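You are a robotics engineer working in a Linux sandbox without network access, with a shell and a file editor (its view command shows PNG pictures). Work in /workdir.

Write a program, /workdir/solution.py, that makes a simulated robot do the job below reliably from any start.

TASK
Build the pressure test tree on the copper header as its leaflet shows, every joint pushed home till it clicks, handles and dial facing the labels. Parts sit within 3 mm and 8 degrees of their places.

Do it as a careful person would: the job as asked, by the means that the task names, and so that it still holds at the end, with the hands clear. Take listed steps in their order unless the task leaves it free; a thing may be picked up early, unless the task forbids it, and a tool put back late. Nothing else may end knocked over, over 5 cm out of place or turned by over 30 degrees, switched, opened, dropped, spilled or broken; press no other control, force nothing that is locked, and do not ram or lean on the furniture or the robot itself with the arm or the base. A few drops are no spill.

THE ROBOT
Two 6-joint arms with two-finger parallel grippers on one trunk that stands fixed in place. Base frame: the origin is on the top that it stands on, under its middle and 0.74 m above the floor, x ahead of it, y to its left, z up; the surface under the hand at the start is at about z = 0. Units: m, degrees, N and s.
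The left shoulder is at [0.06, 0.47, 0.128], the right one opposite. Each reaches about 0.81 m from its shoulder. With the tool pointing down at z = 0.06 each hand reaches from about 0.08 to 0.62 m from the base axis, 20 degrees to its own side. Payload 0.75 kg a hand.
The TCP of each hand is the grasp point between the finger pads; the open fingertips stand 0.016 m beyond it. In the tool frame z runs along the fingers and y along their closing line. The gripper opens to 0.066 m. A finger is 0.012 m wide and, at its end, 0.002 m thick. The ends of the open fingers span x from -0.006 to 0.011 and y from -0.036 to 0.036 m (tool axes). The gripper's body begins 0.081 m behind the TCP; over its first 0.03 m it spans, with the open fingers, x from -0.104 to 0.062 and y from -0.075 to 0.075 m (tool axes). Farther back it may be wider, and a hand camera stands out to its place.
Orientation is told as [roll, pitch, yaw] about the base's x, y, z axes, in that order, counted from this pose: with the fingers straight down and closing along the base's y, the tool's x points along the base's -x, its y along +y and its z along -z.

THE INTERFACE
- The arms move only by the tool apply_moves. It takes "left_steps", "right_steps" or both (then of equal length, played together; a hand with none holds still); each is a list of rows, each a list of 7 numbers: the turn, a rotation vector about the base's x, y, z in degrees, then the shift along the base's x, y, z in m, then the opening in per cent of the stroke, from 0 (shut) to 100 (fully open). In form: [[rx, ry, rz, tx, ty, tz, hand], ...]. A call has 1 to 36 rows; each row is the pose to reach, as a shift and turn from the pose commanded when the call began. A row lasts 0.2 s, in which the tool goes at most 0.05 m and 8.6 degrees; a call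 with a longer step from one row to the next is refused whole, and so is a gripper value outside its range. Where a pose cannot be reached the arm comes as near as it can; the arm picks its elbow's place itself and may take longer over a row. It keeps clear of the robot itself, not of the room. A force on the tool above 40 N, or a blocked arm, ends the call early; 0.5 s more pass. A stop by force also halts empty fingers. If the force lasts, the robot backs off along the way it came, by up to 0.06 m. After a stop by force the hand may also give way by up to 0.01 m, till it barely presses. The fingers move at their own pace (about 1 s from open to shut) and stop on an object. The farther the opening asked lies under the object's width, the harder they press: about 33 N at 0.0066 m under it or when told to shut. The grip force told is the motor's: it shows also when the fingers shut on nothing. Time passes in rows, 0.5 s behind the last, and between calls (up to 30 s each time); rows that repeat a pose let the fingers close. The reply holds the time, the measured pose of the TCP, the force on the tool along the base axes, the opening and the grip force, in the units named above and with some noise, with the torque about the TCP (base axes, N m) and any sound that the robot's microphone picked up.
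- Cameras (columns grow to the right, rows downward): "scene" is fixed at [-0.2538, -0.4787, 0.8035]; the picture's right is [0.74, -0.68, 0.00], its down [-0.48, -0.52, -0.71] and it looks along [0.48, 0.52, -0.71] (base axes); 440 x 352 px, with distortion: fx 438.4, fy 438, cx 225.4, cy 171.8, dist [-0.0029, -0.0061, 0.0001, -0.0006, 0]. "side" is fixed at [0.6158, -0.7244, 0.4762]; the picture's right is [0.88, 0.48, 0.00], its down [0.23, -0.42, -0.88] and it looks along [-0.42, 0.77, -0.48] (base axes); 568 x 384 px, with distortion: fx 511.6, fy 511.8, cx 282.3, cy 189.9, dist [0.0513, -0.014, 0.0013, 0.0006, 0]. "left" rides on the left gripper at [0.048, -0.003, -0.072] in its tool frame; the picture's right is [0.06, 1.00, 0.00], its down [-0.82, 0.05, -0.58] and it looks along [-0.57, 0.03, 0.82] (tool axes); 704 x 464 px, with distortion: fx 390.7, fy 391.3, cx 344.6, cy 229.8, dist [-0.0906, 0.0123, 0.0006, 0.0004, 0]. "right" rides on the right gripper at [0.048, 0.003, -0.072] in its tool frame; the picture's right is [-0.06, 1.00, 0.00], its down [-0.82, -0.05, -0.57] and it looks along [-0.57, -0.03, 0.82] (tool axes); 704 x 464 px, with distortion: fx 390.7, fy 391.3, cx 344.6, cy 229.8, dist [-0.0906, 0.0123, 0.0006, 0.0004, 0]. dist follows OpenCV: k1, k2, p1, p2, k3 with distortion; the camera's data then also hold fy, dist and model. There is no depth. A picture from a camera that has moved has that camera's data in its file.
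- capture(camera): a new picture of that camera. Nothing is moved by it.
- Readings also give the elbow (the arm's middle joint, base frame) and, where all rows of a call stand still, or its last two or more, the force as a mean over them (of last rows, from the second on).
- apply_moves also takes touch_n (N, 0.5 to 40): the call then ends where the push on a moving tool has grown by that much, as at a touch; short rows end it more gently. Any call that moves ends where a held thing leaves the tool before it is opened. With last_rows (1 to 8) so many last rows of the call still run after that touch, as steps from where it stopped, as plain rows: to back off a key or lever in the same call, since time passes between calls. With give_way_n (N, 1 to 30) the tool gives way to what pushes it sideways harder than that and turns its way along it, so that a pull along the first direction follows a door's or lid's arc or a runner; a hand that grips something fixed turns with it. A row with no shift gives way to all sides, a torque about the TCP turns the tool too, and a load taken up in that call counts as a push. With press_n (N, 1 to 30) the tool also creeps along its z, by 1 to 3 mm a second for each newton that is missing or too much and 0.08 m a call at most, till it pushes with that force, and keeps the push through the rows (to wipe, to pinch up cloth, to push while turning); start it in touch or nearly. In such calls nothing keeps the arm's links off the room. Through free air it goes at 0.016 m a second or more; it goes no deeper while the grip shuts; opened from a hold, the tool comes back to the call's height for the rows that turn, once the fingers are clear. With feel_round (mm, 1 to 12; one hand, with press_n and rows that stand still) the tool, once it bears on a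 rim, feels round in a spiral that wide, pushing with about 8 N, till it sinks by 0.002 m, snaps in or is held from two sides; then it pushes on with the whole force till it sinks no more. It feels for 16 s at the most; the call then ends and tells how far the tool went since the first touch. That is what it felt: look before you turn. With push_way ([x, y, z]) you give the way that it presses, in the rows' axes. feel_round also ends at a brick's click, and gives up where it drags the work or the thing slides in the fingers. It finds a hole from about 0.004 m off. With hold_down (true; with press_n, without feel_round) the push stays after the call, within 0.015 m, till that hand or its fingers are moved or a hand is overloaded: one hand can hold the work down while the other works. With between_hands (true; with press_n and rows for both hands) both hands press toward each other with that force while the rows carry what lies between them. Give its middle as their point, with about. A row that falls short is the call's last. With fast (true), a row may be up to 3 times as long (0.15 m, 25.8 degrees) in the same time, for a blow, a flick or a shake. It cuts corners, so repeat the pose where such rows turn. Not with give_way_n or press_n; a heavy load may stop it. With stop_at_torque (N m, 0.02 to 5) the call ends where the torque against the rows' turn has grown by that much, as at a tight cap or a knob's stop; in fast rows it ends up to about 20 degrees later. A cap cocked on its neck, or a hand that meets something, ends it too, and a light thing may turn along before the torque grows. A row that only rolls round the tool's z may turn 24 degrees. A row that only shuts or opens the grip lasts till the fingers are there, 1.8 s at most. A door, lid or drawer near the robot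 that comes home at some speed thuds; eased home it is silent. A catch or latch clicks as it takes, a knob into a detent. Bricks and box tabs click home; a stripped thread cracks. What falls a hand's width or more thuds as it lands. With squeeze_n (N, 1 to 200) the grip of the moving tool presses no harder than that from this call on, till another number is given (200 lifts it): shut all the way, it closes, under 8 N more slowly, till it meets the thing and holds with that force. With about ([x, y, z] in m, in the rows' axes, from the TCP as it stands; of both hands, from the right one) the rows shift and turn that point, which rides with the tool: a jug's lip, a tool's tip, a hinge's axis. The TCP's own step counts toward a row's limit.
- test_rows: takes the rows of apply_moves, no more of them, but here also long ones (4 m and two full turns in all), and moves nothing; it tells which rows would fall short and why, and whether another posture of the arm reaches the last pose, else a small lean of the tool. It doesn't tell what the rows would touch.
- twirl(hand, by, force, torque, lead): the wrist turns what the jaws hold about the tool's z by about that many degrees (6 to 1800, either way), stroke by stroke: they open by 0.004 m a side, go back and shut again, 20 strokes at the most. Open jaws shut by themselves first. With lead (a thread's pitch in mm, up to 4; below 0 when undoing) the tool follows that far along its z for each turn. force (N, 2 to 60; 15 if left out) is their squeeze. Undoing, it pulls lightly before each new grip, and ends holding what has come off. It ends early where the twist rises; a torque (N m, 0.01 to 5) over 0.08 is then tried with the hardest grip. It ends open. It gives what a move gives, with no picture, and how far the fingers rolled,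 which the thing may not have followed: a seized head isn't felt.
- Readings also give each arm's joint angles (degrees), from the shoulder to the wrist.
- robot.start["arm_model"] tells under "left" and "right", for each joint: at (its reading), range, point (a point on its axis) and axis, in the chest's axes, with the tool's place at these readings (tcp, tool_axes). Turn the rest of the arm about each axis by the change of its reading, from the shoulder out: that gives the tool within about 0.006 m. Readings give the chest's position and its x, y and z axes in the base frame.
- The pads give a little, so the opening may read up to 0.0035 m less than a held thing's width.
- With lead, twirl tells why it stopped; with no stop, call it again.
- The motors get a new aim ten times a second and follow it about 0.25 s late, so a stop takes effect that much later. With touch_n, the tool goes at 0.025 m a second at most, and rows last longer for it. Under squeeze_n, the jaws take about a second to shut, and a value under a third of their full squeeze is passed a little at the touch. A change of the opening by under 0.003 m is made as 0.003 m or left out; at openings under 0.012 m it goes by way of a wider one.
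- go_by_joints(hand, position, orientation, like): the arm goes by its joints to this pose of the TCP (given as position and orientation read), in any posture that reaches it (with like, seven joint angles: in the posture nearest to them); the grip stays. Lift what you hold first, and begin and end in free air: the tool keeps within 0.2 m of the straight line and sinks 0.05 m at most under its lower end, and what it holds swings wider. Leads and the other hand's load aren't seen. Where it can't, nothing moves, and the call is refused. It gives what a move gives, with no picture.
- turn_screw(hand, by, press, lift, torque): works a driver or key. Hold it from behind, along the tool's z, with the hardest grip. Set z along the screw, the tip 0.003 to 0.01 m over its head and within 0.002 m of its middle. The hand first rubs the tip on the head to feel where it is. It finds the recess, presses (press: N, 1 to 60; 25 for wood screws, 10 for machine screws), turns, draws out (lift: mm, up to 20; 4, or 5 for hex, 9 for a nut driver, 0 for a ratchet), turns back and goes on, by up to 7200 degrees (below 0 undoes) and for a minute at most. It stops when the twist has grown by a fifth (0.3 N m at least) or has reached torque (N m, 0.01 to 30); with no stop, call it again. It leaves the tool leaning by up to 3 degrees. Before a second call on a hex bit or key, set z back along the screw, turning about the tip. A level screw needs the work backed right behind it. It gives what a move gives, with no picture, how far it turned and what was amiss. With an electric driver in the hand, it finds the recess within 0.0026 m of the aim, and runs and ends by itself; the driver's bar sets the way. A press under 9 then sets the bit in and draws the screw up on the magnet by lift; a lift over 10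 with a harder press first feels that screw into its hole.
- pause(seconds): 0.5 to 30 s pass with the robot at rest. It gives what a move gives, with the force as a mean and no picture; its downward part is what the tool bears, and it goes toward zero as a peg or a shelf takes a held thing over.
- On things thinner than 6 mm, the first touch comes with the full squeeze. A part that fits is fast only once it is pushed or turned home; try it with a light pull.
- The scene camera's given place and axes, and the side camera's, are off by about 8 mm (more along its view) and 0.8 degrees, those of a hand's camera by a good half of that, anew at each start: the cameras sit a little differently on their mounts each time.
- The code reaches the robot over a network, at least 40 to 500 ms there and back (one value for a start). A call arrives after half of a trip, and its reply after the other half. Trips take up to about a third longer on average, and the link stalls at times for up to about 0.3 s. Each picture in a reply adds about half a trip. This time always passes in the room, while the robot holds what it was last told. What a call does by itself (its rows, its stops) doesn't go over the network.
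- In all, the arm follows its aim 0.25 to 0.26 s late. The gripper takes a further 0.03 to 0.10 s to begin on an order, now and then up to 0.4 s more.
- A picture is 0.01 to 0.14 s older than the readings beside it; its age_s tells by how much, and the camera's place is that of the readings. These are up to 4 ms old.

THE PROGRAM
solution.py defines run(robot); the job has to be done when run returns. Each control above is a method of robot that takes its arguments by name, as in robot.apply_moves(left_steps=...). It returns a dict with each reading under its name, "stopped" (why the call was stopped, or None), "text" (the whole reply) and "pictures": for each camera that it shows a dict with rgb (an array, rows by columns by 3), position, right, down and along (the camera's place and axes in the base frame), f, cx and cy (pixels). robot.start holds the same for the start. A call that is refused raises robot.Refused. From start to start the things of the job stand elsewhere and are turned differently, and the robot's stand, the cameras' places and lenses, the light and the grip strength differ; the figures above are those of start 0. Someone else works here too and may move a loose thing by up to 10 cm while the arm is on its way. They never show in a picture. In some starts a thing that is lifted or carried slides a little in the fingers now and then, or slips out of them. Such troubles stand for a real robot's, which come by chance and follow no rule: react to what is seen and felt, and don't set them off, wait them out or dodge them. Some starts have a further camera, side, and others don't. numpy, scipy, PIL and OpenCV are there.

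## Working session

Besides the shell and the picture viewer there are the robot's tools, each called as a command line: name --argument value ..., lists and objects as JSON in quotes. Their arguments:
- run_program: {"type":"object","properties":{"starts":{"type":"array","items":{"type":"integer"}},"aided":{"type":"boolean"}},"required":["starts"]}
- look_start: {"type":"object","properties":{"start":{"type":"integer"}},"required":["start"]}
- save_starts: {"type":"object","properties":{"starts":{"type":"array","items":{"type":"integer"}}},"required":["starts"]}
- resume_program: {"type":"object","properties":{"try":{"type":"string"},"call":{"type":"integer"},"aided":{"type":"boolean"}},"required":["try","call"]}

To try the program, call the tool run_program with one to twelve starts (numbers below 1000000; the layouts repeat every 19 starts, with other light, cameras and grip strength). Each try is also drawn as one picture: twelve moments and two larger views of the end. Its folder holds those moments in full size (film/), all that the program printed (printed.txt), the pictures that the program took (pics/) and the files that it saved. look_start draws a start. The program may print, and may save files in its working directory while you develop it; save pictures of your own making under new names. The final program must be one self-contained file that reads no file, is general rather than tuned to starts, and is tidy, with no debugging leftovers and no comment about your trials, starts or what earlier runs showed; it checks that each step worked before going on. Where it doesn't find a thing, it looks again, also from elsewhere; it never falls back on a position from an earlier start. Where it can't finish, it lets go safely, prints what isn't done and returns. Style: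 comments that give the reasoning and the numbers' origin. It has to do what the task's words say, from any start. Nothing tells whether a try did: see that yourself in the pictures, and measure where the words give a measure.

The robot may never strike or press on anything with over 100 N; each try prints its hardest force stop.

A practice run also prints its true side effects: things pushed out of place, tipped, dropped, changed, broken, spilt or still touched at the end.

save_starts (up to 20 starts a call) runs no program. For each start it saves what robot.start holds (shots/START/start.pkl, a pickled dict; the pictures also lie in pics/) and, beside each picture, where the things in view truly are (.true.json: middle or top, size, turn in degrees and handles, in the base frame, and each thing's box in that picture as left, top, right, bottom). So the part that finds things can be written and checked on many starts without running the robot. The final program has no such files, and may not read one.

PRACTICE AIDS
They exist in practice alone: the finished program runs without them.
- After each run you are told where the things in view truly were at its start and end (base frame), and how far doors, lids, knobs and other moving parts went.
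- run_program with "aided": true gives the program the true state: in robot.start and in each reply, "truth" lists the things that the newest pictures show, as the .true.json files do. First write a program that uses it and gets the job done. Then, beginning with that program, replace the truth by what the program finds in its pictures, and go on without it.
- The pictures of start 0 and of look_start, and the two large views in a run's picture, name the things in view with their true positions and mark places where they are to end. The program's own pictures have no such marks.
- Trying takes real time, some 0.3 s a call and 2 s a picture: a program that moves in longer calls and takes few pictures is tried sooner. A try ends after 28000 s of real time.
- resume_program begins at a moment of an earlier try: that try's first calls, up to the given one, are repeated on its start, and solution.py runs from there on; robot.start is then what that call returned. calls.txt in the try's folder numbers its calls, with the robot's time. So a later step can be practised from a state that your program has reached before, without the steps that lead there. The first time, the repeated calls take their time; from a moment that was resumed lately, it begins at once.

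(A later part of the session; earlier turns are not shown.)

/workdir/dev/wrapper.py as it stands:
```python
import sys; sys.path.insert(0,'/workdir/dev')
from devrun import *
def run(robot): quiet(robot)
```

run_program --starts '[112,113,114,115,116,117,118,131,132,133,134,135]'

```text
start 112: the program ran to its end; ended at 1328 s after 625 calls; force stops 0; side effects: none; picture: runs/032_start112/film.png
truly, at the start (base frame, m): red riser pipe middle [0.29, -0.092, 0.036], turned -90.0 degrees; red push-fit valve middle [0.25, 0.433, 0.02], turned 58.0 degrees; hammer arrestor middle [0.13, -0.166, 0.013], turned 140.0 degrees; blue riser pipe middle [0.22, -0.092, 0.036], turned -90.0 degrees; blue push-fit valve middle [0.447, 0.067, 0.017], turned -33.0 degrees; test gauge middle [0.447, -0.229, 0.011], turned -129.0 degrees; white riser pipe middle [0.36, -0.092, 0.036], turned -90.0 degrees; white push-fit valve middle [0.323, 0.286, 0.029], turned 9.0 degrees; air fill nipple middle [0.158, 0.147, 0.011], turned -81.0 degrees; pressure test tree leaflet middle [0.569, 0.102, 0.133], turned -86.0 degrees; shower trim plate middle [0.285, -0.38, 0.017], turned -90.0 degrees; shower lever middle [0.43, -0.388, 0.018], turned 180.0 degrees
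truly, at the end (base frame, m): red riser pipe middle [0.3, 0.185, 0.083], turned -37.0 degrees; red push-fit valve middle [0.25, 0.433, 0.02], turned 58.0 degrees; hammer arrestor middle [0.13, -0.166, 0.013], turned 140.0 degrees; blue riser pipe middle [0.3, 0.1, 0.083], turned -62.0 degrees; blue push-fit valve middle [0.447, 0.067, 0.017], turned -33.0 degrees; test gauge middle [0.447, -0.229, 0.011], turned -129.0 degrees; white riser pipe middle [0.137, 0.057, 0.008], turned -120.0 degrees; white push-fit valve middle [0.323, 0.286, 0.029], turned 9.0 degrees; air fill nipple middle [0.158, 0.147, 0.011], turned -81.0 degrees; shower trim plate middle [0.285, -0.38, 0.017], turned -90.0 degrees; shower lever middle [0.43, -0.388, 0.018], turned 180.0 degrees; shower valve leaflet middle [0.589, -0.62, 0.133], turned -90.0 degrees; chrome sleeve middle [0.368, -0.8, 0.025], turned -90.0 degrees
The white pipe slipped out of the fingers.
The white pipe slipped out of the fingers.
Stopped: no hand can get at the white pipe. Not done: white pipe, red valve, blue valve, white valve, arrestor, gauge, nipple.

start 113: the program ran to its end; ended at 2147 s after 1139 calls; force stops 0; side effects: none; picture: runs/032_start113/film.png
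truly, at the start (base frame, m): red riser pipe middle [0.29, -0.242, 0.036], turned -90.0 degrees; red push-fit valve middle [0.4, -0.07, 0.02], turned 138.0 degrees; hammer arrestor middle [0.429, -0.3, 0.013], turned -36.0 degrees; blue riser pipe middle [0.22, -0.242, 0.036], turned -90.0 degrees; blue push-fit valve middle [0.22, 0.078, 0.02], turned 1.0 degrees; test gauge middle [0.148, -0.079, 0.011], turned 162.0 degrees; white riser pipe middle [0.36, -0.242, 0.036], turned -90.0 degrees; white push-fit valve middle [0.373, 0.087, 0.021], turned 68.0 degrees; air fill nipple middle [0.166, -0.296, 0.011], turned 165.0 degrees; shower trim plate middle [0.285, -0.53, 0.017], turned -90.0 degrees; shower lever middle [0.43, -0.538, 0.018], turned 180.0 degrees
truly, at the end (base frame, m): red riser pipe middle [0.3, 0.035, 0.083], turned -74.0 degrees; red push-fit valve middle [0.293, 0.035, 0.132], turned -92.0 degrees; hammer arrestor middle [0.299, 0.035, 0.195], turned -81.0 degrees; blue riser pipe middle [0.3, -0.05, 0.083], turned -114.0 degrees; blue push-fit valve middle [0.293, -0.05, 0.132], turned -88.0 degrees; test gauge middle [0.299, -0.05, 0.192], turned -92.0 degrees; white riser pipe middle [0.3, -0.135, 0.083], turned -63.0 degrees; white push-fit valve middle [0.293, -0.135, 0.132], turned -90.0 degrees; air fill nipple middle [0.3, -0.136, 0.18], turned 108.0 degrees; shower trim plate middle [0.285, -0.53, 0.017], turned -90.0 degrees; shower lever middle [0.43, -0.538, 0.018], turned 180.0 degrees
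The white valve slipped out of the fingers.
The white valve slipped out of the fingers.
The arrestor slipped out of the fingers.
The gauge slipped out of the fingers.
All nine parts have clicked home.

start 114: the program ran to its end; ended at 1543 s after 842 calls; force stops 0; side effects: none; picture: runs/032_start114/film.png
truly, at the start (base frame, m): red riser pipe middle [0.29, -0.192, 0.036], turned -90.0 degrees; red push-fit valve middle [0.185, 0.131, 0.017], turned 128.0 degrees; hammer arrestor middle [0.436, -0.226, 0.013], turned -33.0 degrees; blue riser pipe middle [0.22, -0.192, 0.036], turned -90.0 degrees; blue push-fit valve middle [0.146, 0.156, 0.017], turned 13.0 degrees; test gauge middle [0.09, -0.117, 0.011], turned 146.0 degrees; white riser pipe middle [0.36, -0.192, 0.036], turned -90.0 degrees; white push-fit valve middle [0.124, -0.061, 0.021], turned -158.0 degrees; air fill nipple middle [0.394, -0.055, 0.011], turned 58.0 degrees; pressure test tree leaflet middle [0.566, 0.058, 0.133], turned -88.0 degrees; shower trim plate middle [0.285, -0.48, 0.017], turned -90.0 degrees; shower lever middle [0.43, -0.488, 0.018], turned 180.0 degrees
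truly, at the end (base frame, m): red riser pipe middle [0.3, 0.085, 0.083], turned -90.0 degrees; red push-fit valve middle [0.293, 0.085, 0.132], turned -90.0 degrees; hammer arrestor middle [0.3, 0.085, 0.195], turned -31.0 degrees; blue riser pipe middle [0.3, 0.0, 0.083], turned -56.0 degrees; blue push-fit valve middle [0.293, -0.001, 0.132], turned -87.0 degrees; test gauge middle [0.3, -0.001, 0.192], turned -90.0 degrees; white riser pipe middle [0.3, -0.085, 0.083], turned -86.0 degrees; white push-fit valve middle [0.293, -0.085, 0.132], turned -90.0 degrees; air fill nipple middle [0.3, -0.085, 0.18], turned 99.0 degrees; shower trim plate middle [0.285, -0.48, 0.017], turned -90.0 degrees; shower lever middle [0.43, -0.488, 0.018], turned 180.0 degrees; shower valve leaflet middle [0.589, -0.72, 0.133], turned -90.0 degrees
All nine parts have clicked home.

start 115: the program ran to its end; ended at 1431 s after 858 calls; force stops 0; side effects: none; picture: runs/032_start115/film.png
truly, at the start (base frame, m): red riser pipe middle [0.29, -0.092, 0.036], turned -90.0 degrees; red push-fit valve middle [0.21, 0.029, 0.017], turned -36.0 degrees; hammer arrestor middle [0.12, 0.081, 0.013], turned -141.0 degrees; blue riser pipe middle [0.22, -0.092, 0.036], turned -90.0 degrees; blue push-fit valve middle [0.428, 0.106, 0.02], turned 10.0 degrees; test gauge middle [0.281, -0.265, 0.011], turned 81.0 degrees; white riser pipe middle [0.36, -0.092, 0.036], turned -90.0 degrees; white push-fit valve middle [0.328, 0.381, 0.017], turned -173.0 degrees; air fill nipple middle [0.409, 0.002, 0.011], turned 8.0 degrees; pressure test tree leaflet middle [0.575, 0.07, 0.133], turned -88.0 degrees; shower trim plate middle [0.285, -0.38, 0.017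], turned -90.0 degrees; shower lever middle [0.43, -0.388, 0.018], turned 180.0 degrees
truly, at the end (base frame, m): red riser pipe middle [0.3, 0.185, 0.083], turned -115.0 degrees; red push-fit valve middle [0.293, 0.185, 0.132], turned -90.0 degrees; hammer arrestor middle [0.3, 0.185, 0.195], turned -133.0 degrees; blue riser pipe middle [0.3, 0.1, 0.083], turned -74.0 degrees; blue push-fit valve middle [0.293, 0.1, 0.132], turned -91.0 degrees; test gauge middle [0.3, 0.101, 0.192], turned -90.0 degrees; white riser pipe middle [0.3, 0.015, 0.083], turned -134.0 degrees; white push-fit valve middle [0.293, 0.015, 0.132], turned -89.0 degrees; air fill nipple middle [0.298, 0.015, 0.18], turned -20.0 degrees; shower trim plate middle [0.284, -0.383, 0.017], turned -89.0 degrees; shower lever middle [0.43, -0.388, 0.018], turned 180.0 degrees; shower valve leaflet middle [0.589, -0.62, 0.133], turned -90.0 degrees; chrome sleeve middle [0.368, -0.8, 0.025], turned -90.0 degrees
The nipple slipped out of the fingers.
All nine parts have clicked home.

start 116: the program ran to its end; ended at 495 s after 255 calls; force stops 0; side effects: none; picture: runs/032_start116/film.png
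truly, at the start (base frame, m): red riser pipe middle [0.29, 0.008, 0.036], turned -90.0 degrees; red push-fit valve middle [0.399, 0.439, 0.02], turned -164.0 degrees; hammer arrestor middle [0.408, -0.128, 0.013], turned -176.0 degrees; blue riser pipe middle [0.22, 0.008, 0.036], turned -90.0 degrees; blue push-fit valve middle [0.078, 0.21, 0.02], turned 138.0 degrees; test gauge middle [0.168, 0.143, 0.011], turned -49.0 degrees; white riser pipe middle [0.36, 0.008, 0.036], turned -90.0 degrees; white push-fit valve middle [0.106, 0.277, 0.02], turned -169.0 degrees; air fill nipple middle [0.421, 0.088, 0.011], turned -44.0 degrees; shower trim plate middle [0.285, -0.28, 0.017], turned -90.0 degrees; pressure test tree leaflet middle [0.589, 0.2, 0.133], turned -90.0 degrees; shower lever middle [0.43, -0.288, 0.018], turned 180.0 degrees
truly, at the end (base frame, m): red riser pipe middle [0.411, 0.277, 0.008], turned 0.0 degrees; red push-fit valve middle [0.399, 0.439, 0.02], turned -164.0 degrees; hammer arrestor middle [0.408, -0.128, 0.013], turned -176.0 degrees; blue riser pipe middle [0.22, 0.008, 0.036], turned -90.0 degrees; blue push-fit valve middle [0.078, 0.21, 0.02], turned 138.0 degrees; test gauge middle [0.168, 0.143, 0.011], turned -49.0 degrees; white riser pipe middle [0.36, 0.008, 0.036], turned -90.0 degrees; white push-fit valve middle [0.106, 0.277, 0.02], turned -169.0 degrees; air fill nipple middle [0.421, 0.088, 0.011], turned -44.0 degrees; shower trim plate middle [0.285, -0.28, 0.017], turned -90.0 degrees; shower lever middle [0.43, -0.288, 0.018], turned 180.0 degrees; chrome sleeve middle [0.368, -0.7, 0.025], turned -90.0 degrees; shower valve leaflet middle [0.589, -0.52, 0.133], turned -90.0 degrees; pressure test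 tree leaflet middle [0.589, 0.2, 0.133], turned -90.0 degrees
Stopped: no hand can get at the red pipe. Not done: red pipe, blue pipe, white pipe, red valve, blue valve, white valve, arrestor, gauge, nipple.

start 117: the program ran to its end; ended at 1265 s after 791 calls; force stops 0; side effects: none; picture: runs/032_start117/film.png
truly, at the start (base frame, m): red riser pipe middle [0.29, -0.142, 0.036], turned -90.0 degrees; red push-fit valve middle [0.429, -0.015, 0.019], turned 124.0 degrees; hammer arrestor middle [0.402, 0.029, 0.013], turned 176.0 degrees; blue riser pipe middle [0.22, -0.142, 0.036], turned -90.0 degrees; blue push-fit valve middle [0.342, 0.313, 0.018], turned -63.0 degrees; test gauge middle [0.221, -0.275, 0.011], turned -58.0 degrees; white riser pipe middle [0.36, -0.142, 0.036], turned -90.0 degrees; white push-fit valve middle [0.137, 0.34, 0.02], turned 158.0 degrees; air fill nipple middle [0.079, -0.128, 0.011], turned -20.0 degrees; pressure test tree leaflet middle [0.589, 0.05, 0.133], turned -90.0 degrees; shower trim plate middle [0.285, -0.43, 0.017], turned -90.0 degrees; shower lever middle [0.43, -0.438, 0.018], turned 180.0 degrees
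truly, at the end (base frame, m): red riser pipe middle [0.3, 0.135, 0.083], turned -107.0 degrees; red push-fit valve middle [0.293, 0.135, 0.132], turned -90.0 degrees; hammer arrestor middle [0.299, 0.135, 0.195], turned 168.0 degrees; blue riser pipe middle [0.3, 0.05, 0.083], turned -108.0 degrees; blue push-fit valve middle [0.293, 0.05, 0.132], turned -91.0 degrees; test gauge middle [0.299, 0.051, 0.192], turned -90.0 degrees; white riser pipe middle [0.3, -0.035, 0.083], turned -122.0 degrees; white push-fit valve middle [0.293, -0.035, 0.132], turned -92.0 degrees; air fill nipple middle [0.3, -0.036, 0.18], turned -132.0 degrees; shower trim plate middle [0.285, -0.43, 0.017], turned -90.0 degrees; shower lever middle [0.43, -0.438, 0.018], turned 180.0 degrees; shower valve leaflet middle [0.589, -0.67, 0.133], turned -90.0 degrees
All nine parts have clicked home.

start 118: the program ran to its end; ended at 1536 s after 866 calls; force stops 0; side effects: none; picture: runs/032_start118/film.png
truly, at the start (base frame, m): red riser pipe middle [0.29, -0.242, 0.036], turned -90.0 degrees; red push-fit valve middle [0.157, 0.093, 0.017], turned -7.0 degrees; hammer arrestor middle [0.422, -0.13, 0.013], turned 121.0 degrees; blue riser pipe middle [0.22, -0.242, 0.036], turned -90.0 degrees; blue push-fit valve middle [0.416, 0.143, 0.02], turned -90.0 degrees; test gauge middle [0.261, -0.381, 0.011], turned -56.0 degrees; white riser pipe middle [0.36, -0.242, 0.036], turned -90.0 degrees; white push-fit valve middle [0.179, -0.075, 0.017], turned 2.0 degrees; air fill nipple middle [0.402, -0.07, 0.011], turned -93.0 degrees; pressure test tree leaflet middle [0.589, -0.05, 0.133], turned -90.0 degrees; shower trim plate middle [0.285,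 -0.53, 0.017], turned -90.0 degrees; shower lever middle [0.43, -0.537, 0.018], turned 180.0 degrees
truly, at the end (base frame, m): red riser pipe middle [0.3, 0.035, 0.083], turned -96.0 degrees; red push-fit valve middle [0.293, 0.035, 0.132], turned -90.0 degrees; hammer arrestor middle [0.3, 0.035, 0.195], turned -127.0 degrees; blue riser pipe middle [0.3, -0.05, 0.083], turned -77.0 degrees; blue push-fit valve middle [0.293, -0.05, 0.132], turned -89.0 degrees; test gauge middle [0.299, -0.051, 0.192], turned -91.0 degrees; white riser pipe middle [0.3, -0.135, 0.083], turned -92.0 degrees; white push-fit valve middle [0.293, -0.135, 0.132], turned -87.0 degrees; air fill nipple middle [0.3, -0.135, 0.18], turned -139.0 degrees; shower trim plate middle [0.285, -0.53, 0.017], turned -90.0 degrees; shower lever middle [0.43, -0.537, 0.018], turned 180.0 degrees
All nine parts have clicked home.

start 131: the program ran to its end; ended at 1525 s after 918 calls; force stops 0; side effects: none; picture: runs/032_start131/film.png
truly, at the start (base frame, m): red riser pipe middle [0.29, -0.092, 0.036], turned -90.0 degrees; red push-fit valve middle [0.25, 0.433, 0.02], turned 58.0 degrees; hammer arrestor middle [0.13, -0.166, 0.013], turned 140.0 degrees; blue riser pipe middle [0.22, -0.092, 0.036], turned -90.0 degrees; blue push-fit valve middle [0.447, 0.067, 0.017], turned -33.0 degrees; test gauge middle [0.447, -0.229, 0.011], turned -129.0 degrees; white riser pipe middle [0.36, -0.092, 0.036], turned -90.0 degrees; white push-fit valve middle [0.323, 0.286, 0.029], turned 9.0 degrees; air fill nipple middle [0.158, 0.147, 0.011], turned -81.0 degrees; pressure test tree leaflet middle [0.569, 0.102, 0.133], turned -86.0 degrees; shower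 trim plate middle [0.285, -0.38, 0.017], turned -90.0 degrees; shower lever middle [0.43, -0.388, 0.018], turned 180.0 degrees
truly, at the end (base frame, m): red riser pipe middle [0.3, 0.185, 0.083], turned -42.0 degrees; red push-fit valve middle [0.293, 0.185, 0.132], turned -90.0 degrees; hammer arrestor middle [0.3, 0.186, 0.195], turned -82.0 degrees; blue riser pipe middle [0.3, 0.1, 0.083], turned -51.0 degrees; blue push-fit valve middle [0.293, 0.1, 0.132], turned -89.0 degrees; test gauge middle [0.299, 0.1, 0.192], turned -91.0 degrees; white riser pipe middle [0.3, 0.015, 0.083], turned -64.0 degrees; white push-fit valve middle [0.293, 0.015, 0.132], turned -91.0 degrees; air fill nipple middle [0.299, 0.016, 0.18], turned 68.0 degrees; shower trim plate middle [0.285, -0.38, 0.017], turned -90.0 degrees; shower lever middle [0.43, -0.388, 0.018], turned 180.0 degrees; shower valve leaflet middle [0.589, -0.62, 0.133], turned -90.0 degrees; chrome sleeve middle [0.368, -0.8, 0.025], turned -90.0 degrees
All nine parts have clicked home.

start 132: the program ran to its end; ended at 1522 s after 848 calls; force stops 1, the hardest at 42 N; side effects: none; picture: runs/032_start132/film.png
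truly, at the start (base frame, m): red riser pipe middle [0.29, -0.242, 0.036], turned -90.0 degrees; red push-fit valve middle [0.4, -0.07, 0.02], turned 138.0 degrees; hammer arrestor middle [0.429, -0.3, 0.013], turned -36.0 degrees; blue riser pipe middle [0.22, -0.242, 0.036], turned -90.0 degrees; blue push-fit valve middle [0.22, 0.078, 0.02], turned 1.0 degrees; test gauge middle [0.148, -0.079, 0.011], turned 162.0 degrees; white riser pipe middle [0.36, -0.242, 0.036], turned -90.0 degrees; white push-fit valve middle [0.373, 0.087, 0.021], turned 68.0 degrees; air fill nipple middle [0.166, -0.296, 0.011], turned 165.0 degrees; shower trim plate middle [0.285, -0.53, 0.017], turned -90.0 degrees; shower lever middle [0.43, -0.538, 0.018], turned 180.0 degrees
truly, at the end (base frame, m): red riser pipe middle [0.3, 0.035, 0.083], turned -99.0 degrees; red push-fit valve middle [0.293, 0.035, 0.132], turned -89.0 degrees; hammer arrestor middle [0.298, 0.035, 0.195], turned -176.0 degrees; blue riser pipe middle [0.3, -0.05, 0.083], turned -93.0 degrees; blue push-fit valve middle [0.293, -0.05, 0.132], turned -91.0 degrees; test gauge middle [0.299, -0.05, 0.192], turned -89.0 degrees; white riser pipe middle [0.3, -0.135, 0.083], turned -70.0 degrees; white push-fit valve middle [0.293, -0.135, 0.132], turned -90.0 degrees; air fill nipple middle [0.3, -0.135, 0.18], turned 107.0 degrees; shower trim plate middle [0.285, -0.53, 0.017], turned -90.0 degrees; shower lever middle [0.43, -0.538, 0.018], turned 180.0 degrees
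All nine parts have clicked home.

start 133: the program ran to its end; ended at 1892 s after 1106 calls; force stops 0; side effects: none; picture: runs/032_start133/film.png
truly, at the start (base frame, m): red riser pipe middle [0.29, -0.192, 0.036], turned -90.0 degrees; red push-fit valve middle [0.185, 0.131, 0.017], turned 128.0 degrees; hammer arrestor middle [0.436, -0.226, 0.013], turned -33.0 degrees; blue riser pipe middle [0.22, -0.192, 0.036], turned -90.0 degrees; blue push-fit valve middle [0.146, 0.156, 0.017], turned 13.0 degrees; test gauge middle [0.09, -0.117, 0.011], turned 146.0 degrees; white riser pipe middle [0.36, -0.192, 0.036], turned -90.0 degrees; white push-fit valve middle [0.124, -0.061, 0.021], turned -158.0 degrees; air fill nipple middle [0.394, -0.055, 0.011], turned 58.0 degrees; pressure test tree leaflet middle [0.566, 0.058, 0.133], turned -88.0 degrees; shower trim plate middle [0.285, -0.48, 0.017], turned -90.0 degrees; shower lever middle [0.43, -0.488, 0.018], turned 180.0 degrees
truly, at the end (base frame, m): red riser pipe middle [0.3, 0.085, 0.083], turned 153.0 degrees; red push-fit valve middle [0.293, 0.085, 0.132], turned -90.0 degrees; hammer arrestor middle [0.3, 0.085, 0.195], turned -34.0 degrees; blue riser pipe middle [0.3, 0.0, 0.083], turned -57.0 degrees; blue push-fit valve middle [0.294, 0.0, 0.132], turned -90.0 degrees; test gauge middle [0.301, 0.001, 0.192], turned -90.0 degrees; white riser pipe middle [0.3, -0.085, 0.083], turned -80.0 degrees; white push-fit valve middle [0.293, -0.085, 0.132], turned -90.0 degrees; air fill nipple middle [0.299, -0.086, 0.18], turned 103.0 degrees; shower trim plate middle [0.285, -0.48, 0.017], turned -90.0 degrees; shower lever middle [0.43, -0.488, 0.018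], turned 180.0 degrees; shower valve leaflet middle [0.589, -0.72, 0.133], turned -90.0 degrees
The red pipe slipped out of the fingers.
The gauge slipped out of the fingers.
All nine parts have clicked home.

start 134: the program ran to its end; ended at 731 s after 393 calls; force stops 0; side effects: none; picture: runs/032_start134/film.png
truly, at the start (base frame, m): red riser pipe middle [0.29, -0.092, 0.036], turned -90.0 degrees; red push-fit valve middle [0.21, 0.029, 0.017], turned -36.0 degrees; hammer arrestor middle [0.12, 0.081, 0.013], turned -141.0 degrees; blue riser pipe middle [0.22, -0.092, 0.036], turned -90.0 degrees; blue push-fit valve middle [0.428, 0.106, 0.02], turned 10.0 degrees; test gauge middle [0.281, -0.265, 0.011], turned 81.0 degrees; white riser pipe middle [0.36, -0.092, 0.036], turned -90.0 degrees; white push-fit valve middle [0.328, 0.381, 0.017], turned -173.0 degrees; air fill nipple middle [0.409, 0.002, 0.011], turned 8.0 degrees; pressure test tree leaflet middle [0.575, 0.07, 0.133], turned -88.0 degrees; shower trim plate middle [0.285, -0.38, 0.017], turned -90.0 degrees; shower lever middle [0.43, -0.388, 0.018], turned 180.0 degrees
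truly, at the end (base frame, m): red riser pipe middle [0.3, 0.185, 0.083], turned -47.0 degrees; red push-fit valve middle [0.21, 0.029, 0.017], turned -36.0 degrees; hammer arrestor middle [0.12, 0.081, 0.013], turned -141.0 degrees; blue riser pipe middle [0.3, 0.1, 0.083], turned -64.0 degrees; blue push-fit valve middle [0.428, 0.106, 0.02], turned 10.0 degrees; test gauge middle [0.281, -0.265, 0.011], turned 81.0 degrees; white riser pipe middle [0.451, -0.257, 0.008], turned -89.0 degrees; white push-fit valve middle [0.328, 0.381, 0.017], turned -173.0 degrees; air fill nipple middle [0.409, 0.002, 0.011], turned 8.0 degrees; shower trim plate middle [0.285, -0.38, 0.017], turned -90.0 degrees; shower lever middle [0.43, -0.388, 0.018], turned 180.0 degrees; shower valve leaflet middle [0.589, -0.62, 0.133], turned -90.0 degrees; chrome sleeve middle [0.368, -0.8, 0.025], turned -90.0 degrees
Stopped: no hand can get at the white pipe. Not done: white pipe, red valve, blue valve, white valve, arrestor, gauge, nipple.

start 135: the program ran to its end; ended at 1441 s after 881 calls; force stops 0; side effects: none; picture: runs/032_start135/film.png
truly, at the start (base frame, m): red riser pipe middle [0.29, 0.008, 0.036], turned -90.0 degrees; red push-fit valve middle [0.399, 0.439, 0.02], turned -164.0 degrees; hammer arrestor middle [0.408, -0.128, 0.013], turned -176.0 degrees; blue riser pipe middle [0.22, 0.008, 0.036], turned -90.0 degrees; blue push-fit valve middle [0.078, 0.21, 0.02], turned 138.0 degrees; test gauge middle [0.168, 0.143, 0.011], turned -49.0 degrees; white riser pipe middle [0.36, 0.008, 0.036], turned -90.0 degrees; white push-fit valve middle [0.106, 0.277, 0.02], turned -169.0 degrees; air fill nipple middle [0.421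, 0.088, 0.011], turned -44.0 degrees; shower trim plate middle [0.285, -0.28, 0.017], turned -90.0 degrees; pressure test tree leaflet middle [0.589, 0.2, 0.133], turned -90.0 degrees; shower lever middle [0.43, -0.288, 0.018], turned 180.0 degrees
truly, at the end (base frame, m): red riser pipe middle [0.3, 0.285, 0.083], turned -110.0 degrees; red push-fit valve middle [0.293, 0.285, 0.132], turned -90.0 degrees; hammer arrestor middle [0.3, 0.285, 0.195], turned 93.0 degrees; blue riser pipe middle [0.3, 0.2, 0.083], turned -60.0 degrees; blue push-fit valve middle [0.293, 0.2, 0.132], turned -90.0 degrees; test gauge middle [0.3, 0.2, 0.192], turned -91.0 degrees; white riser pipe middle [0.3, 0.115, 0.083], turned -60.0 degrees; white push-fit valve middle [0.293, 0.115, 0.132], turned -91.0 degrees; air fill nipple middle [0.299, 0.115, 0.18], turned -162.0 degrees; shower trim plate middle [0.285, -0.28, 0.017], turned -90.0 degrees; chrome sleeve middle [0.368, -0.7, 0.025], turned -90.0 degrees; shower lever middle [0.43, -0.288, 0.018], turned 180.0 degrees; shower valve leaflet middle [0.589, -0.52, 0.133], turned -90.0 degrees; pressure test tree leaflet middle [0.589, 0.2, 0.133], turned -90.0 degrees
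All nine parts have clicked home.
```

View /workdir/runs/032_start116/film.png

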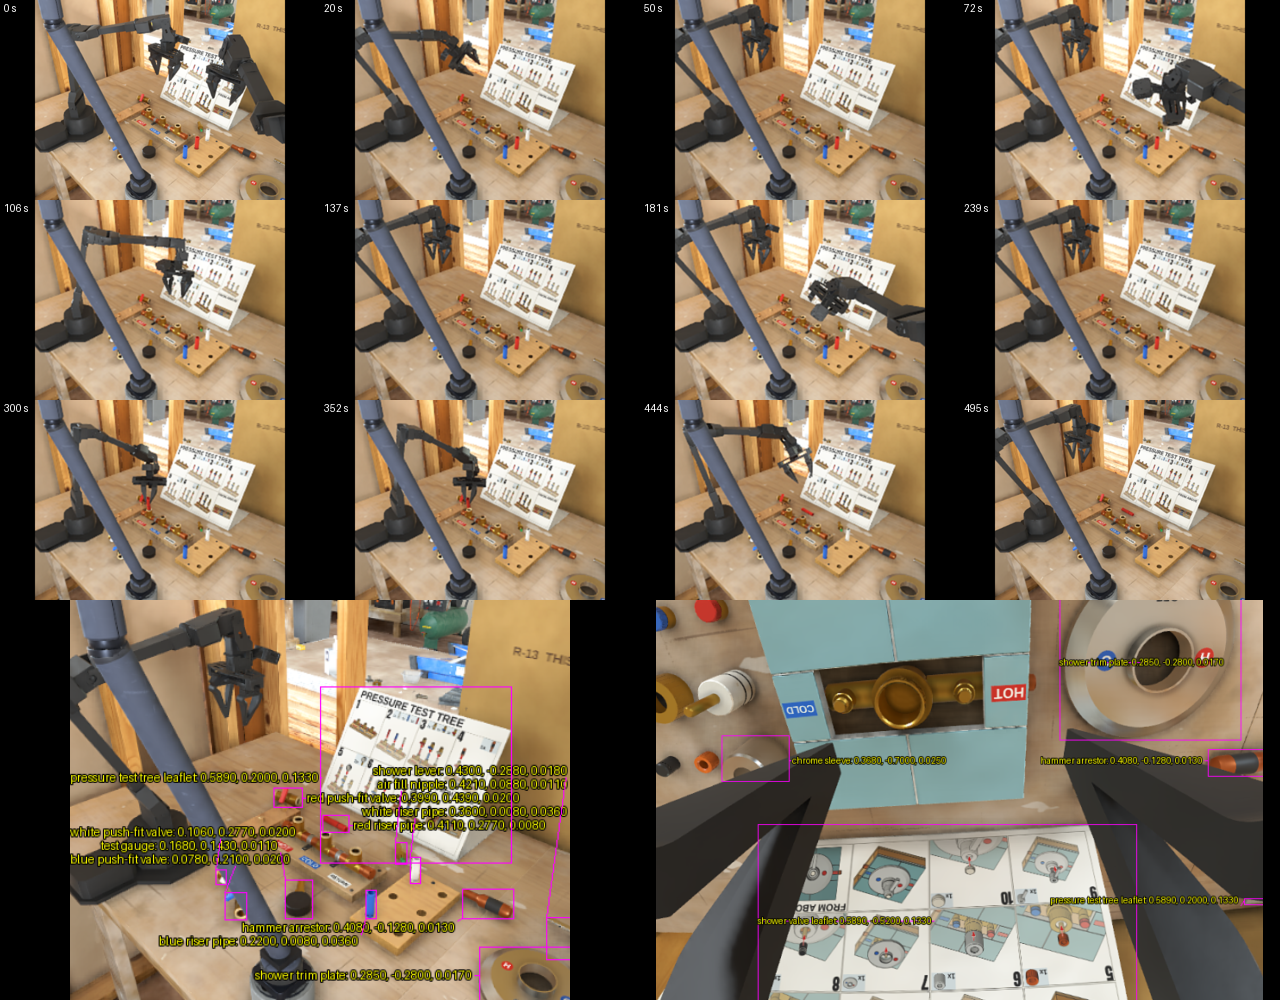

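View /workdir/runs/032_start134/film.png

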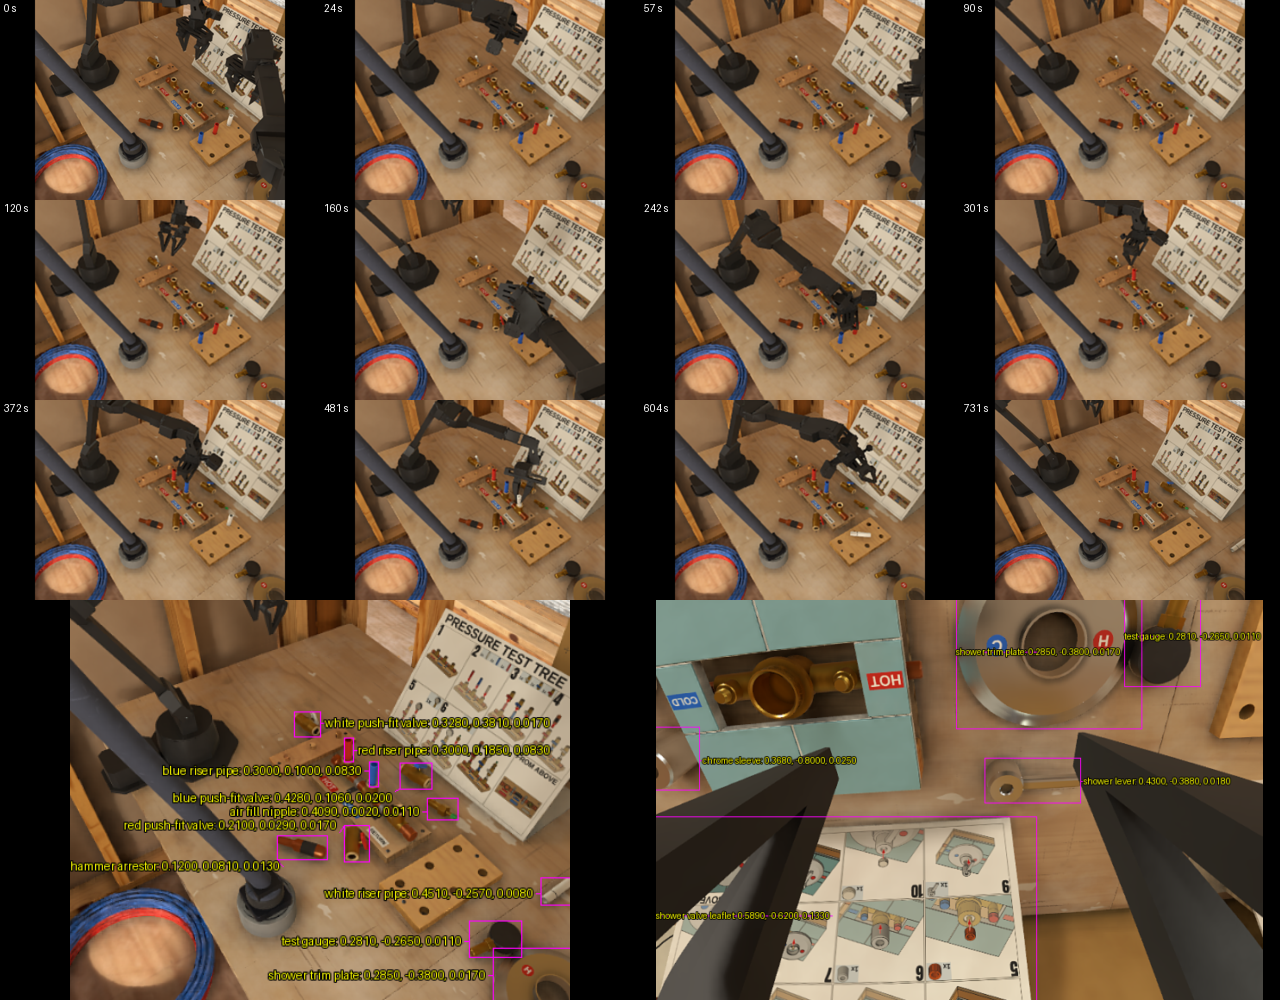

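```bash
cd /workdir; ls runs/032_start116/pics | grep png | tr '\n' ' '; echo; ls runs/032_start134/pics | grep png | tr '\n' ' '; echo; sed -n '110,255p' runs/032_start116/calls.txt | awk '{printf "%s:%s%s ",$1,$2,($4=="capture"?"C":"")}'; echo; cat runs/032_start116/pics/$(ls runs/032_start116/pics | grep json | tail -1)
```

```text
000_left.png 000_right.png 000_scene.png 000_side.png 002_left.png 004_right.png 008_left.png 010_left.png 013_left.png 016_left.png 019_left.png 021_left.png 024_left.png 026_left.png 028_left.png 032_right.png 035_right.png 037_right.png 040_right.png 042_right.png 044_right.png 047_right.png 051_right.png 054_right.png 058_left.png 061_left.png 063_left.png 066_left.png 068_left.png 072_left.png 074_left.png 077_left.png 079_left.png 081_left.png 085_right.png 087_right.png 090_right.png 092_right.png 094_right.png 096_right.png 099_right.png 103_right.png 105_right.png 107_right.png 110_right.png 112_right.png 114_right.png 116_right.png 119_right.png 121_right.png 123_right.png 125_right.png 128_right.png 130_right.png 134_left.png 138_left.png 159_left.png 161_left.png 179_left.png 181_left.png 197_left.png 215_left.png 217_left.png 219_left.png 222_left.png 224_left.png 226_left.png 228_left.png 231_left.png 233_left.png 235_left.png 237_left.png 241_left.png 251_left.png 263_left.png 266_left.png 268_left.png 271_left.png 273_left.png 275_left.png 278_left.png 280_left.png 282_left.png 284_left.png 286_left.png 288_left.png 290_left.png 
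000_left.png 000_right.png 000_scene.png 000_side.png 002_left.png 004_right.png 008_left.png 011_left.png 013_left.png 016_left.png 018_left.png 021_left.png 025_left.png 028_left.png 030_left.png 034_right.png 036_right.png 039_right.png 041_right.png 044_right.png 046_right.png 049_right.png 052_right.png 054_right.png 058_left.png 061_left.png 064_left.png 066_left.png 069_left.png 071_left.png 075_left.png 077_left.png 080_left.png 082_left.png 086_right.png 088_right.png 091_right.png 093_right.png 095_right.png 098_right.png 100_right.png 102_right.png 106_right.png 108_right.png 112_left.png 116_left.png 138_left.png 140_left.png 160_left.png 162_left.png 180_left.png 184_left.png 204_left.png 207_left.png 227_left.png 229_left.png 247_left.png 251_left.png 272_left.png 274_left.png 276_left.png 278_left.png 296_left.png 317_left.png 354_left.png 359_right.png 361_right.png 363_right.png 366_right.png 371_left.png 374_right.png 376_right.png 378_right.png 381_right.png 385_left.png 388_right.png 390_right.png 392_right.png 394_right.png 398_right.png 408_right.png 420_right.png 422_right.png 424_right.png 427_right.png 429_right.png 431_right.png 433_right.png 435_right.png 
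110:244.4C 111:245.7 112:247.1 113:248.3 114:248.3C 115:249.6 116:250.8 117:252.0 118:253.1 119:254.3 120:255.3 121:256.6 122:257.8 123:259.0 124:260.2 125:261.3 126:262.5 127:263.7 128:264.8 129:266.0 130:267.2 131:268.3 132:269.7 133:269.8C 134:274.6 135:274.7C 136:276.3 137:277.5 138:278.6 139:279.8 140:281.0 141:282.2 142:283.3 143:300.1 144:301.3 145:302.4 146:303.6 147:304.8 148:306.0 149:307.1 150:308.5 151:308.7C 152:309.7 153:309.8C 154:311.2 155:312.4 156:313.6 157:314.8 158:315.9 159:317.1 160:333.9 161:335.1 162:336.2 163:337.4 164:338.6 165:339.8 166:341.1 167:341.2C 168:342.6 169:343.8 170:344.9 171:346.1 172:347.3 173:348.5 174:349.6 175:350.8 176:352.0 177:353.2 178:354.4 179:355.6 180:357.0 181:358.3 182:360.1 183:361.3 184:361.3C 185:367.3 186:367.4C 187:370.2 188:370.3C 189:377.5 190:377.6C 191:384.8 192:384.8C 193:388.2 194:388.3C 195:391.3 196:391.4C 197:398.6 198:398.6C 199:401.5 200:401.5C 201:404.1 202:404.2C 203:409.0 204:409.1C 205:410.5 206:411.9 207:413.2 208:413.3C 209:414.5 210:415.7 211:416.9 212:418.1 213:419.2 214:420.2 215:421.6 216:423.1 217:423.2C 218:426.0 219:427.4 220:428.8 221:429.9 222:431.1 223:432.2 224:433.2 225:434.6 226:436.4 227:440.4 228:441.7 229:441.8C 230:444.0 231:444.1C 232:447.3 233:447.4C 234:455.2 235:458.5 236:458.6C 237:461.9 238:462.0C 239:466.7 240:466.8C 241:469.0 242:469.0C 243:472.2 244:472.3C 245:475.4 246:475.4C 247:478.2 248:478.3C 249:481.1 250:481.2C 251:484.0 252:484.1C 253:486.3 254:486.4C 255:495.3 
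{"position": [0.4613, 0.2889, 0.2581], "right": [-0.1396, -0.9806, -0.1377], "down": [-0.9687, 0.1063, 0.2246], "along": [-0.2055, 0.1646, -0.9647], "f": 390.7, "cx": 344.6, "cy": 229.8, "fy": 391.3, "dist": [-0.0906, 0.0123, 0.0006, 0.0004, 0], "model": "radial", "age_s": 0.083}
```

```bash
cd /workdir; python - <<'EOF'
import cv2,numpy as np
def sheet(run,names,out,cols=3,s=0.62):
    ims=[]
    for n in names:
        im=cv2.imread(f'runs/{run}/pics/{n}.png');im=cv2.resize(im,None,fx=s,fy=s,interpolation=cv2.INTER_AREA);cv2.putText(im,n,(5,15),0,.5,(0,255,255),1);ims.append(im)
    while len(ims)%cols: ims.append(ims[0]*0)
    cv2.imwrite(out,np.vstack([np.hstack(ims[i:i+cols]) for i in range(0,len(ims),cols)]))
sheet('032_start116',[f'{n}_left' for n in (134,138,159,161,179,181,197,215,217,241,251,263)],'tmp/m.png')
EOF
```

```text
(no output)
```

View /workdir/tmp/m.png

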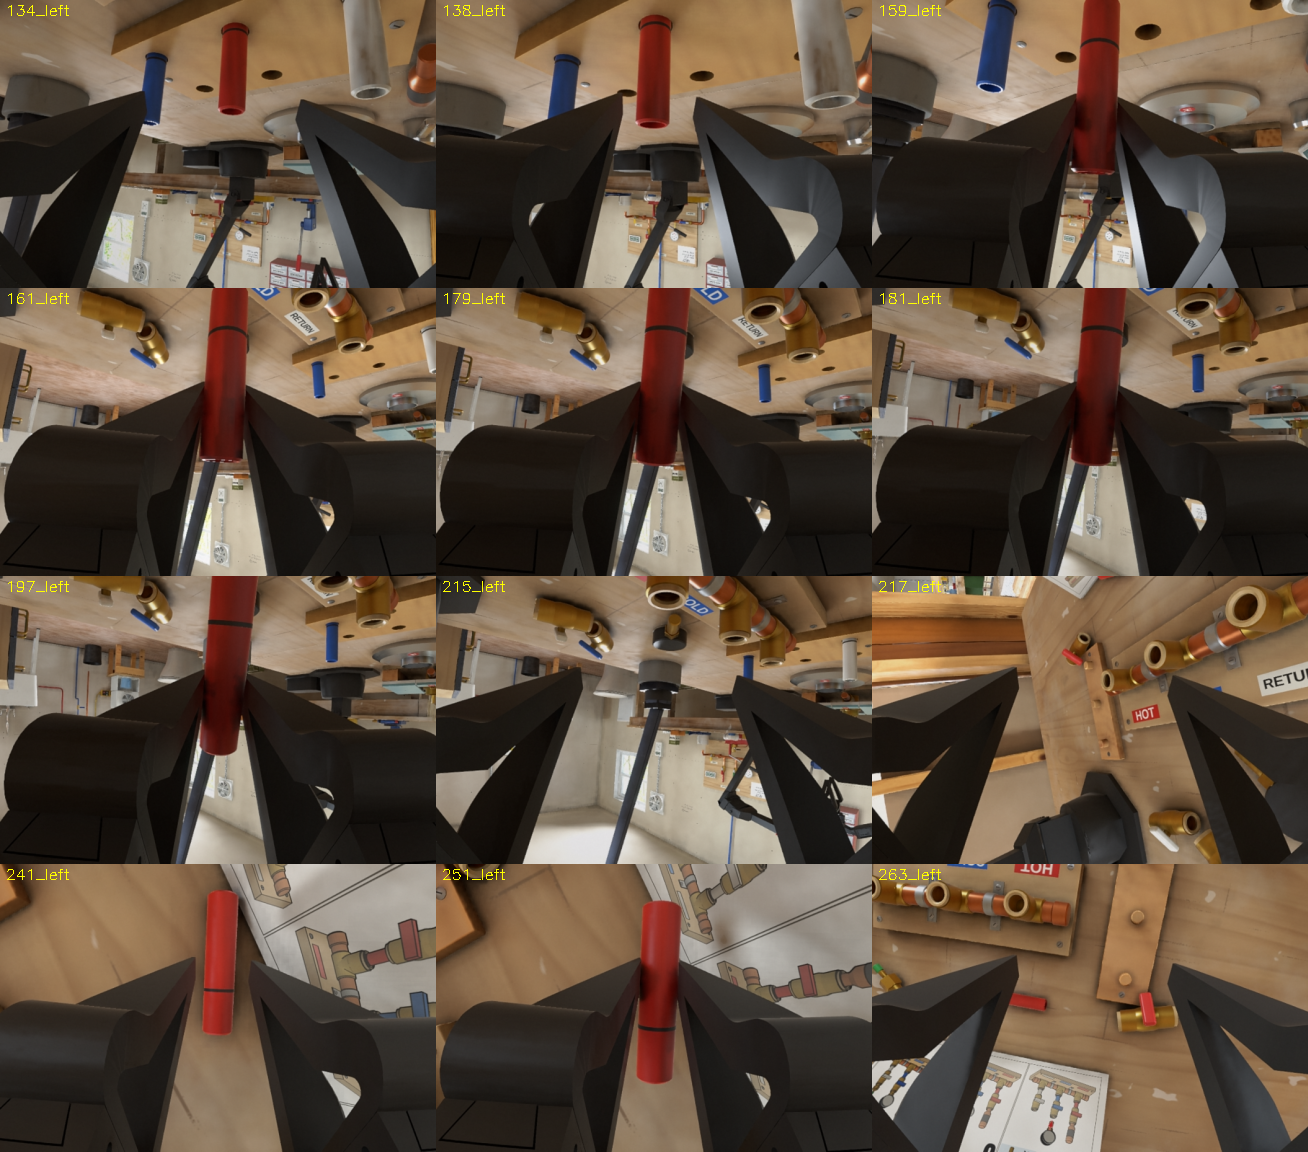

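```bash
cd /workdir; cp dev/wrapper.py solution.py
```

```text
(no output)
```

run_program --starts '[116,134,112]' --aided true

```text
start 116: the program ran to its end; ended at 1490 s after 876 calls; force stops 0; side effects: none; picture: runs/033_start116/film.png
truly, at the start (base frame, m): red riser pipe middle [0.29, 0.008, 0.036], turned -90.0 degrees; red push-fit valve middle [0.399, 0.439, 0.02], turned -164.0 degrees; hammer arrestor middle [0.408, -0.128, 0.013], turned -176.0 degrees; blue riser pipe middle [0.22, 0.008, 0.036], turned -90.0 degrees; blue push-fit valve middle [0.078, 0.21, 0.02], turned 138.0 degrees; test gauge middle [0.168, 0.143, 0.011], turned -49.0 degrees; white riser pipe middle [0.36, 0.008, 0.036], turned -90.0 degrees; white push-fit valve middle [0.106, 0.277, 0.02], turned -169.0 degrees; air fill nipple middle [0.421, 0.088, 0.011], turned -44.0 degrees; shower trim plate middle [0.285, -0.28, 0.017], turned -90.0 degrees; pressure test tree leaflet middle [0.589, 0.2, 0.133], turned -90.0 degrees; shower lever middle [0.43, -0.288, 0.018], turned 180.0 degrees
truly, at the end (base frame, m): red riser pipe middle [0.3, 0.285, 0.083], turned -102.0 degrees; red push-fit valve middle [0.294, 0.285, 0.132], turned -89.0 degrees; hammer arrestor middle [0.3, 0.285, 0.195], turned -125.0 degrees; blue riser pipe middle [0.3, 0.2, 0.083], turned -44.0 degrees; blue push-fit valve middle [0.293, 0.2, 0.132], turned -90.0 degrees; test gauge middle [0.298, 0.201, 0.192], turned -89.0 degrees; white riser pipe middle [0.3, 0.115, 0.083], turned -62.0 degrees; white push-fit valve middle [0.293, 0.115, 0.132], turned -91.0 degrees; air fill nipple middle [0.3, 0.115, 0.18], turned 83.0 degrees; shower trim plate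 middle [0.285, -0.28, 0.017], turned -90.0 degrees; shower lever middle [0.43, -0.288, 0.018], turned 180.0 degrees; chrome sleeve middle [0.368, -0.7, 0.025], turned -90.0 degrees; shower valve leaflet middle [0.589, -0.52, 0.133], turned -90.0 degrees; pressure test tree leaflet middle [0.589, 0.2, 0.133], turned -90.0 degrees
bring:12 search:4 laid:3 twist:2 press:9 felt:4 rev:2
9 home; yaws [('1.3', '1.0'), ('0.4', '0.0'), ('-0.8', '-1.0'), ('0.9', '1.0')]

start 134: the program ran to its end; ended at 1310 s after 750 calls; force stops 0; side effects: none; picture: runs/033_start134/film.png
truly, at the start (base frame, m): red riser pipe middle [0.29, -0.092, 0.036], turned -90.0 degrees; red push-fit valve middle [0.21, 0.029, 0.017], turned -36.0 degrees; hammer arrestor middle [0.12, 0.081, 0.013], turned -141.0 degrees; blue riser pipe middle [0.22, -0.092, 0.036], turned -90.0 degrees; blue push-fit valve middle [0.428, 0.106, 0.02], turned 10.0 degrees; test gauge middle [0.281, -0.265, 0.011], turned 81.0 degrees; white riser pipe middle [0.36, -0.092, 0.036], turned -90.0 degrees; white push-fit valve middle [0.328, 0.381, 0.017], turned -173.0 degrees; air fill nipple middle [0.409, 0.002, 0.011], turned 8.0 degrees; pressure test tree leaflet middle [0.575, 0.07, 0.133], turned -88.0 degrees; shower trim plate middle [0.285, -0.38, 0.017], turned -90.0 degrees; shower lever middle [0.43, -0.388, 0.018], turned 180.0 degrees
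truly, at the end (base frame, m): red riser pipe middle [0.3, 0.185, 0.083], turned -116.0 degrees; red push-fit valve middle [0.293, 0.185, 0.132], turned -91.0 degrees; hammer arrestor middle [0.3, 0.185, 0.195], turned -136.0 degrees; blue riser pipe middle [0.3, 0.1, 0.083], turned -60.0 degrees; blue push-fit valve middle [0.293, 0.1, 0.132], turned -90.0 degrees; test gauge middle [0.298, 0.1, 0.192], turned -89.0 degrees; white riser pipe middle [0.3, 0.015, 0.083], turned -75.0 degrees; white push-fit valve middle [0.293, 0.015, 0.132], turned -91.0 degrees; air fill nipple middle [0.3, 0.015, 0.18], turned 111.0 degrees; shower trim plate middle [0.284, -0.383, 0.017], turned -89.0 degrees; shower lever middle [0.43, -0.388, 0.018], turned 180.0 degrees; shower valve leaflet middle [0.589, -0.62, 0.133], turned -90.0 degrees; chrome sleeve middle [0.368, -0.8, 0.025], turned -90.0 degrees
bring:10 search:1 laid:1 twist:2 press:9 felt:3 rev:1
9 home; yaws [('-0.7', '-1.0'), ('0.4', '0.0'), ('-1.1', '-1.0'), ('0.9', '1.0')]

start 112: the program ran to its end; ended at 1890 s after 1015 calls; force stops 0; side effects: none; picture: runs/033_start112/film.png
truly, at the start (base frame, m): red riser pipe middle [0.29, -0.092, 0.036], turned -90.0 degrees; red push-fit valve middle [0.25, 0.433, 0.02], turned 58.0 degrees; hammer arrestor middle [0.13, -0.166, 0.013], turned 140.0 degrees; blue riser pipe middle [0.22, -0.092, 0.036], turned -90.0 degrees; blue push-fit valve middle [0.447, 0.067, 0.017], turned -33.0 degrees; test gauge middle [0.447, -0.229, 0.011], turned -129.0 degrees; white riser pipe middle [0.36, -0.092, 0.036], turned -90.0 degrees; white push-fit valve middle [0.323, 0.286, 0.029], turned 9.0 degrees; air fill nipple middle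 [0.158, 0.147, 0.011], turned -81.0 degrees; pressure test tree leaflet middle [0.569, 0.102, 0.133], turned -86.0 degrees; shower trim plate middle [0.285, -0.38, 0.017], turned -90.0 degrees; shower lever middle [0.43, -0.388, 0.018], turned 180.0 degrees
truly, at the end (base frame, m): red riser pipe middle [0.3, 0.185, 0.083], turned -106.0 degrees; red push-fit valve middle [0.293, 0.185, 0.132], turned -91.0 degrees; hammer arrestor middle [0.3, 0.185, 0.195], turned -106.0 degrees; blue riser pipe middle [0.3, 0.1, 0.083], turned -95.0 degrees; blue push-fit valve middle [0.293, 0.1, 0.132], turned -91.0 degrees; test gauge middle [0.3, 0.101, 0.192], turned -90.0 degrees; white riser pipe middle [0.3, 0.015, 0.083], turned -141.0 degrees; white push-fit valve middle [0.293, 0.015, 0.132], turned -93.0 degrees; air fill nipple middle [0.299, 0.015, 0.18], turned 57.0 degrees; shower trim plate middle [0.285, -0.38, 0.017], turned -90.0 degrees; shower lever middle [0.43, -0.388, 0.018], turned 180.0 degrees; shower valve leaflet middle [0.589, -0.62, 0.133], turned -90.0 degrees; chrome sleeve middle [0.368, -0.8, 0.025], turned -90.0 degrees
bring:15 search:6 laid:2 twist:3 press:9 felt:9 rev:2 slip:3
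9 home; yaws [('-1.1', '-1.0'), ('-0.8', '-1.0'), ('-2.7', '-3.0'), ('0.0', '0.0')]
```

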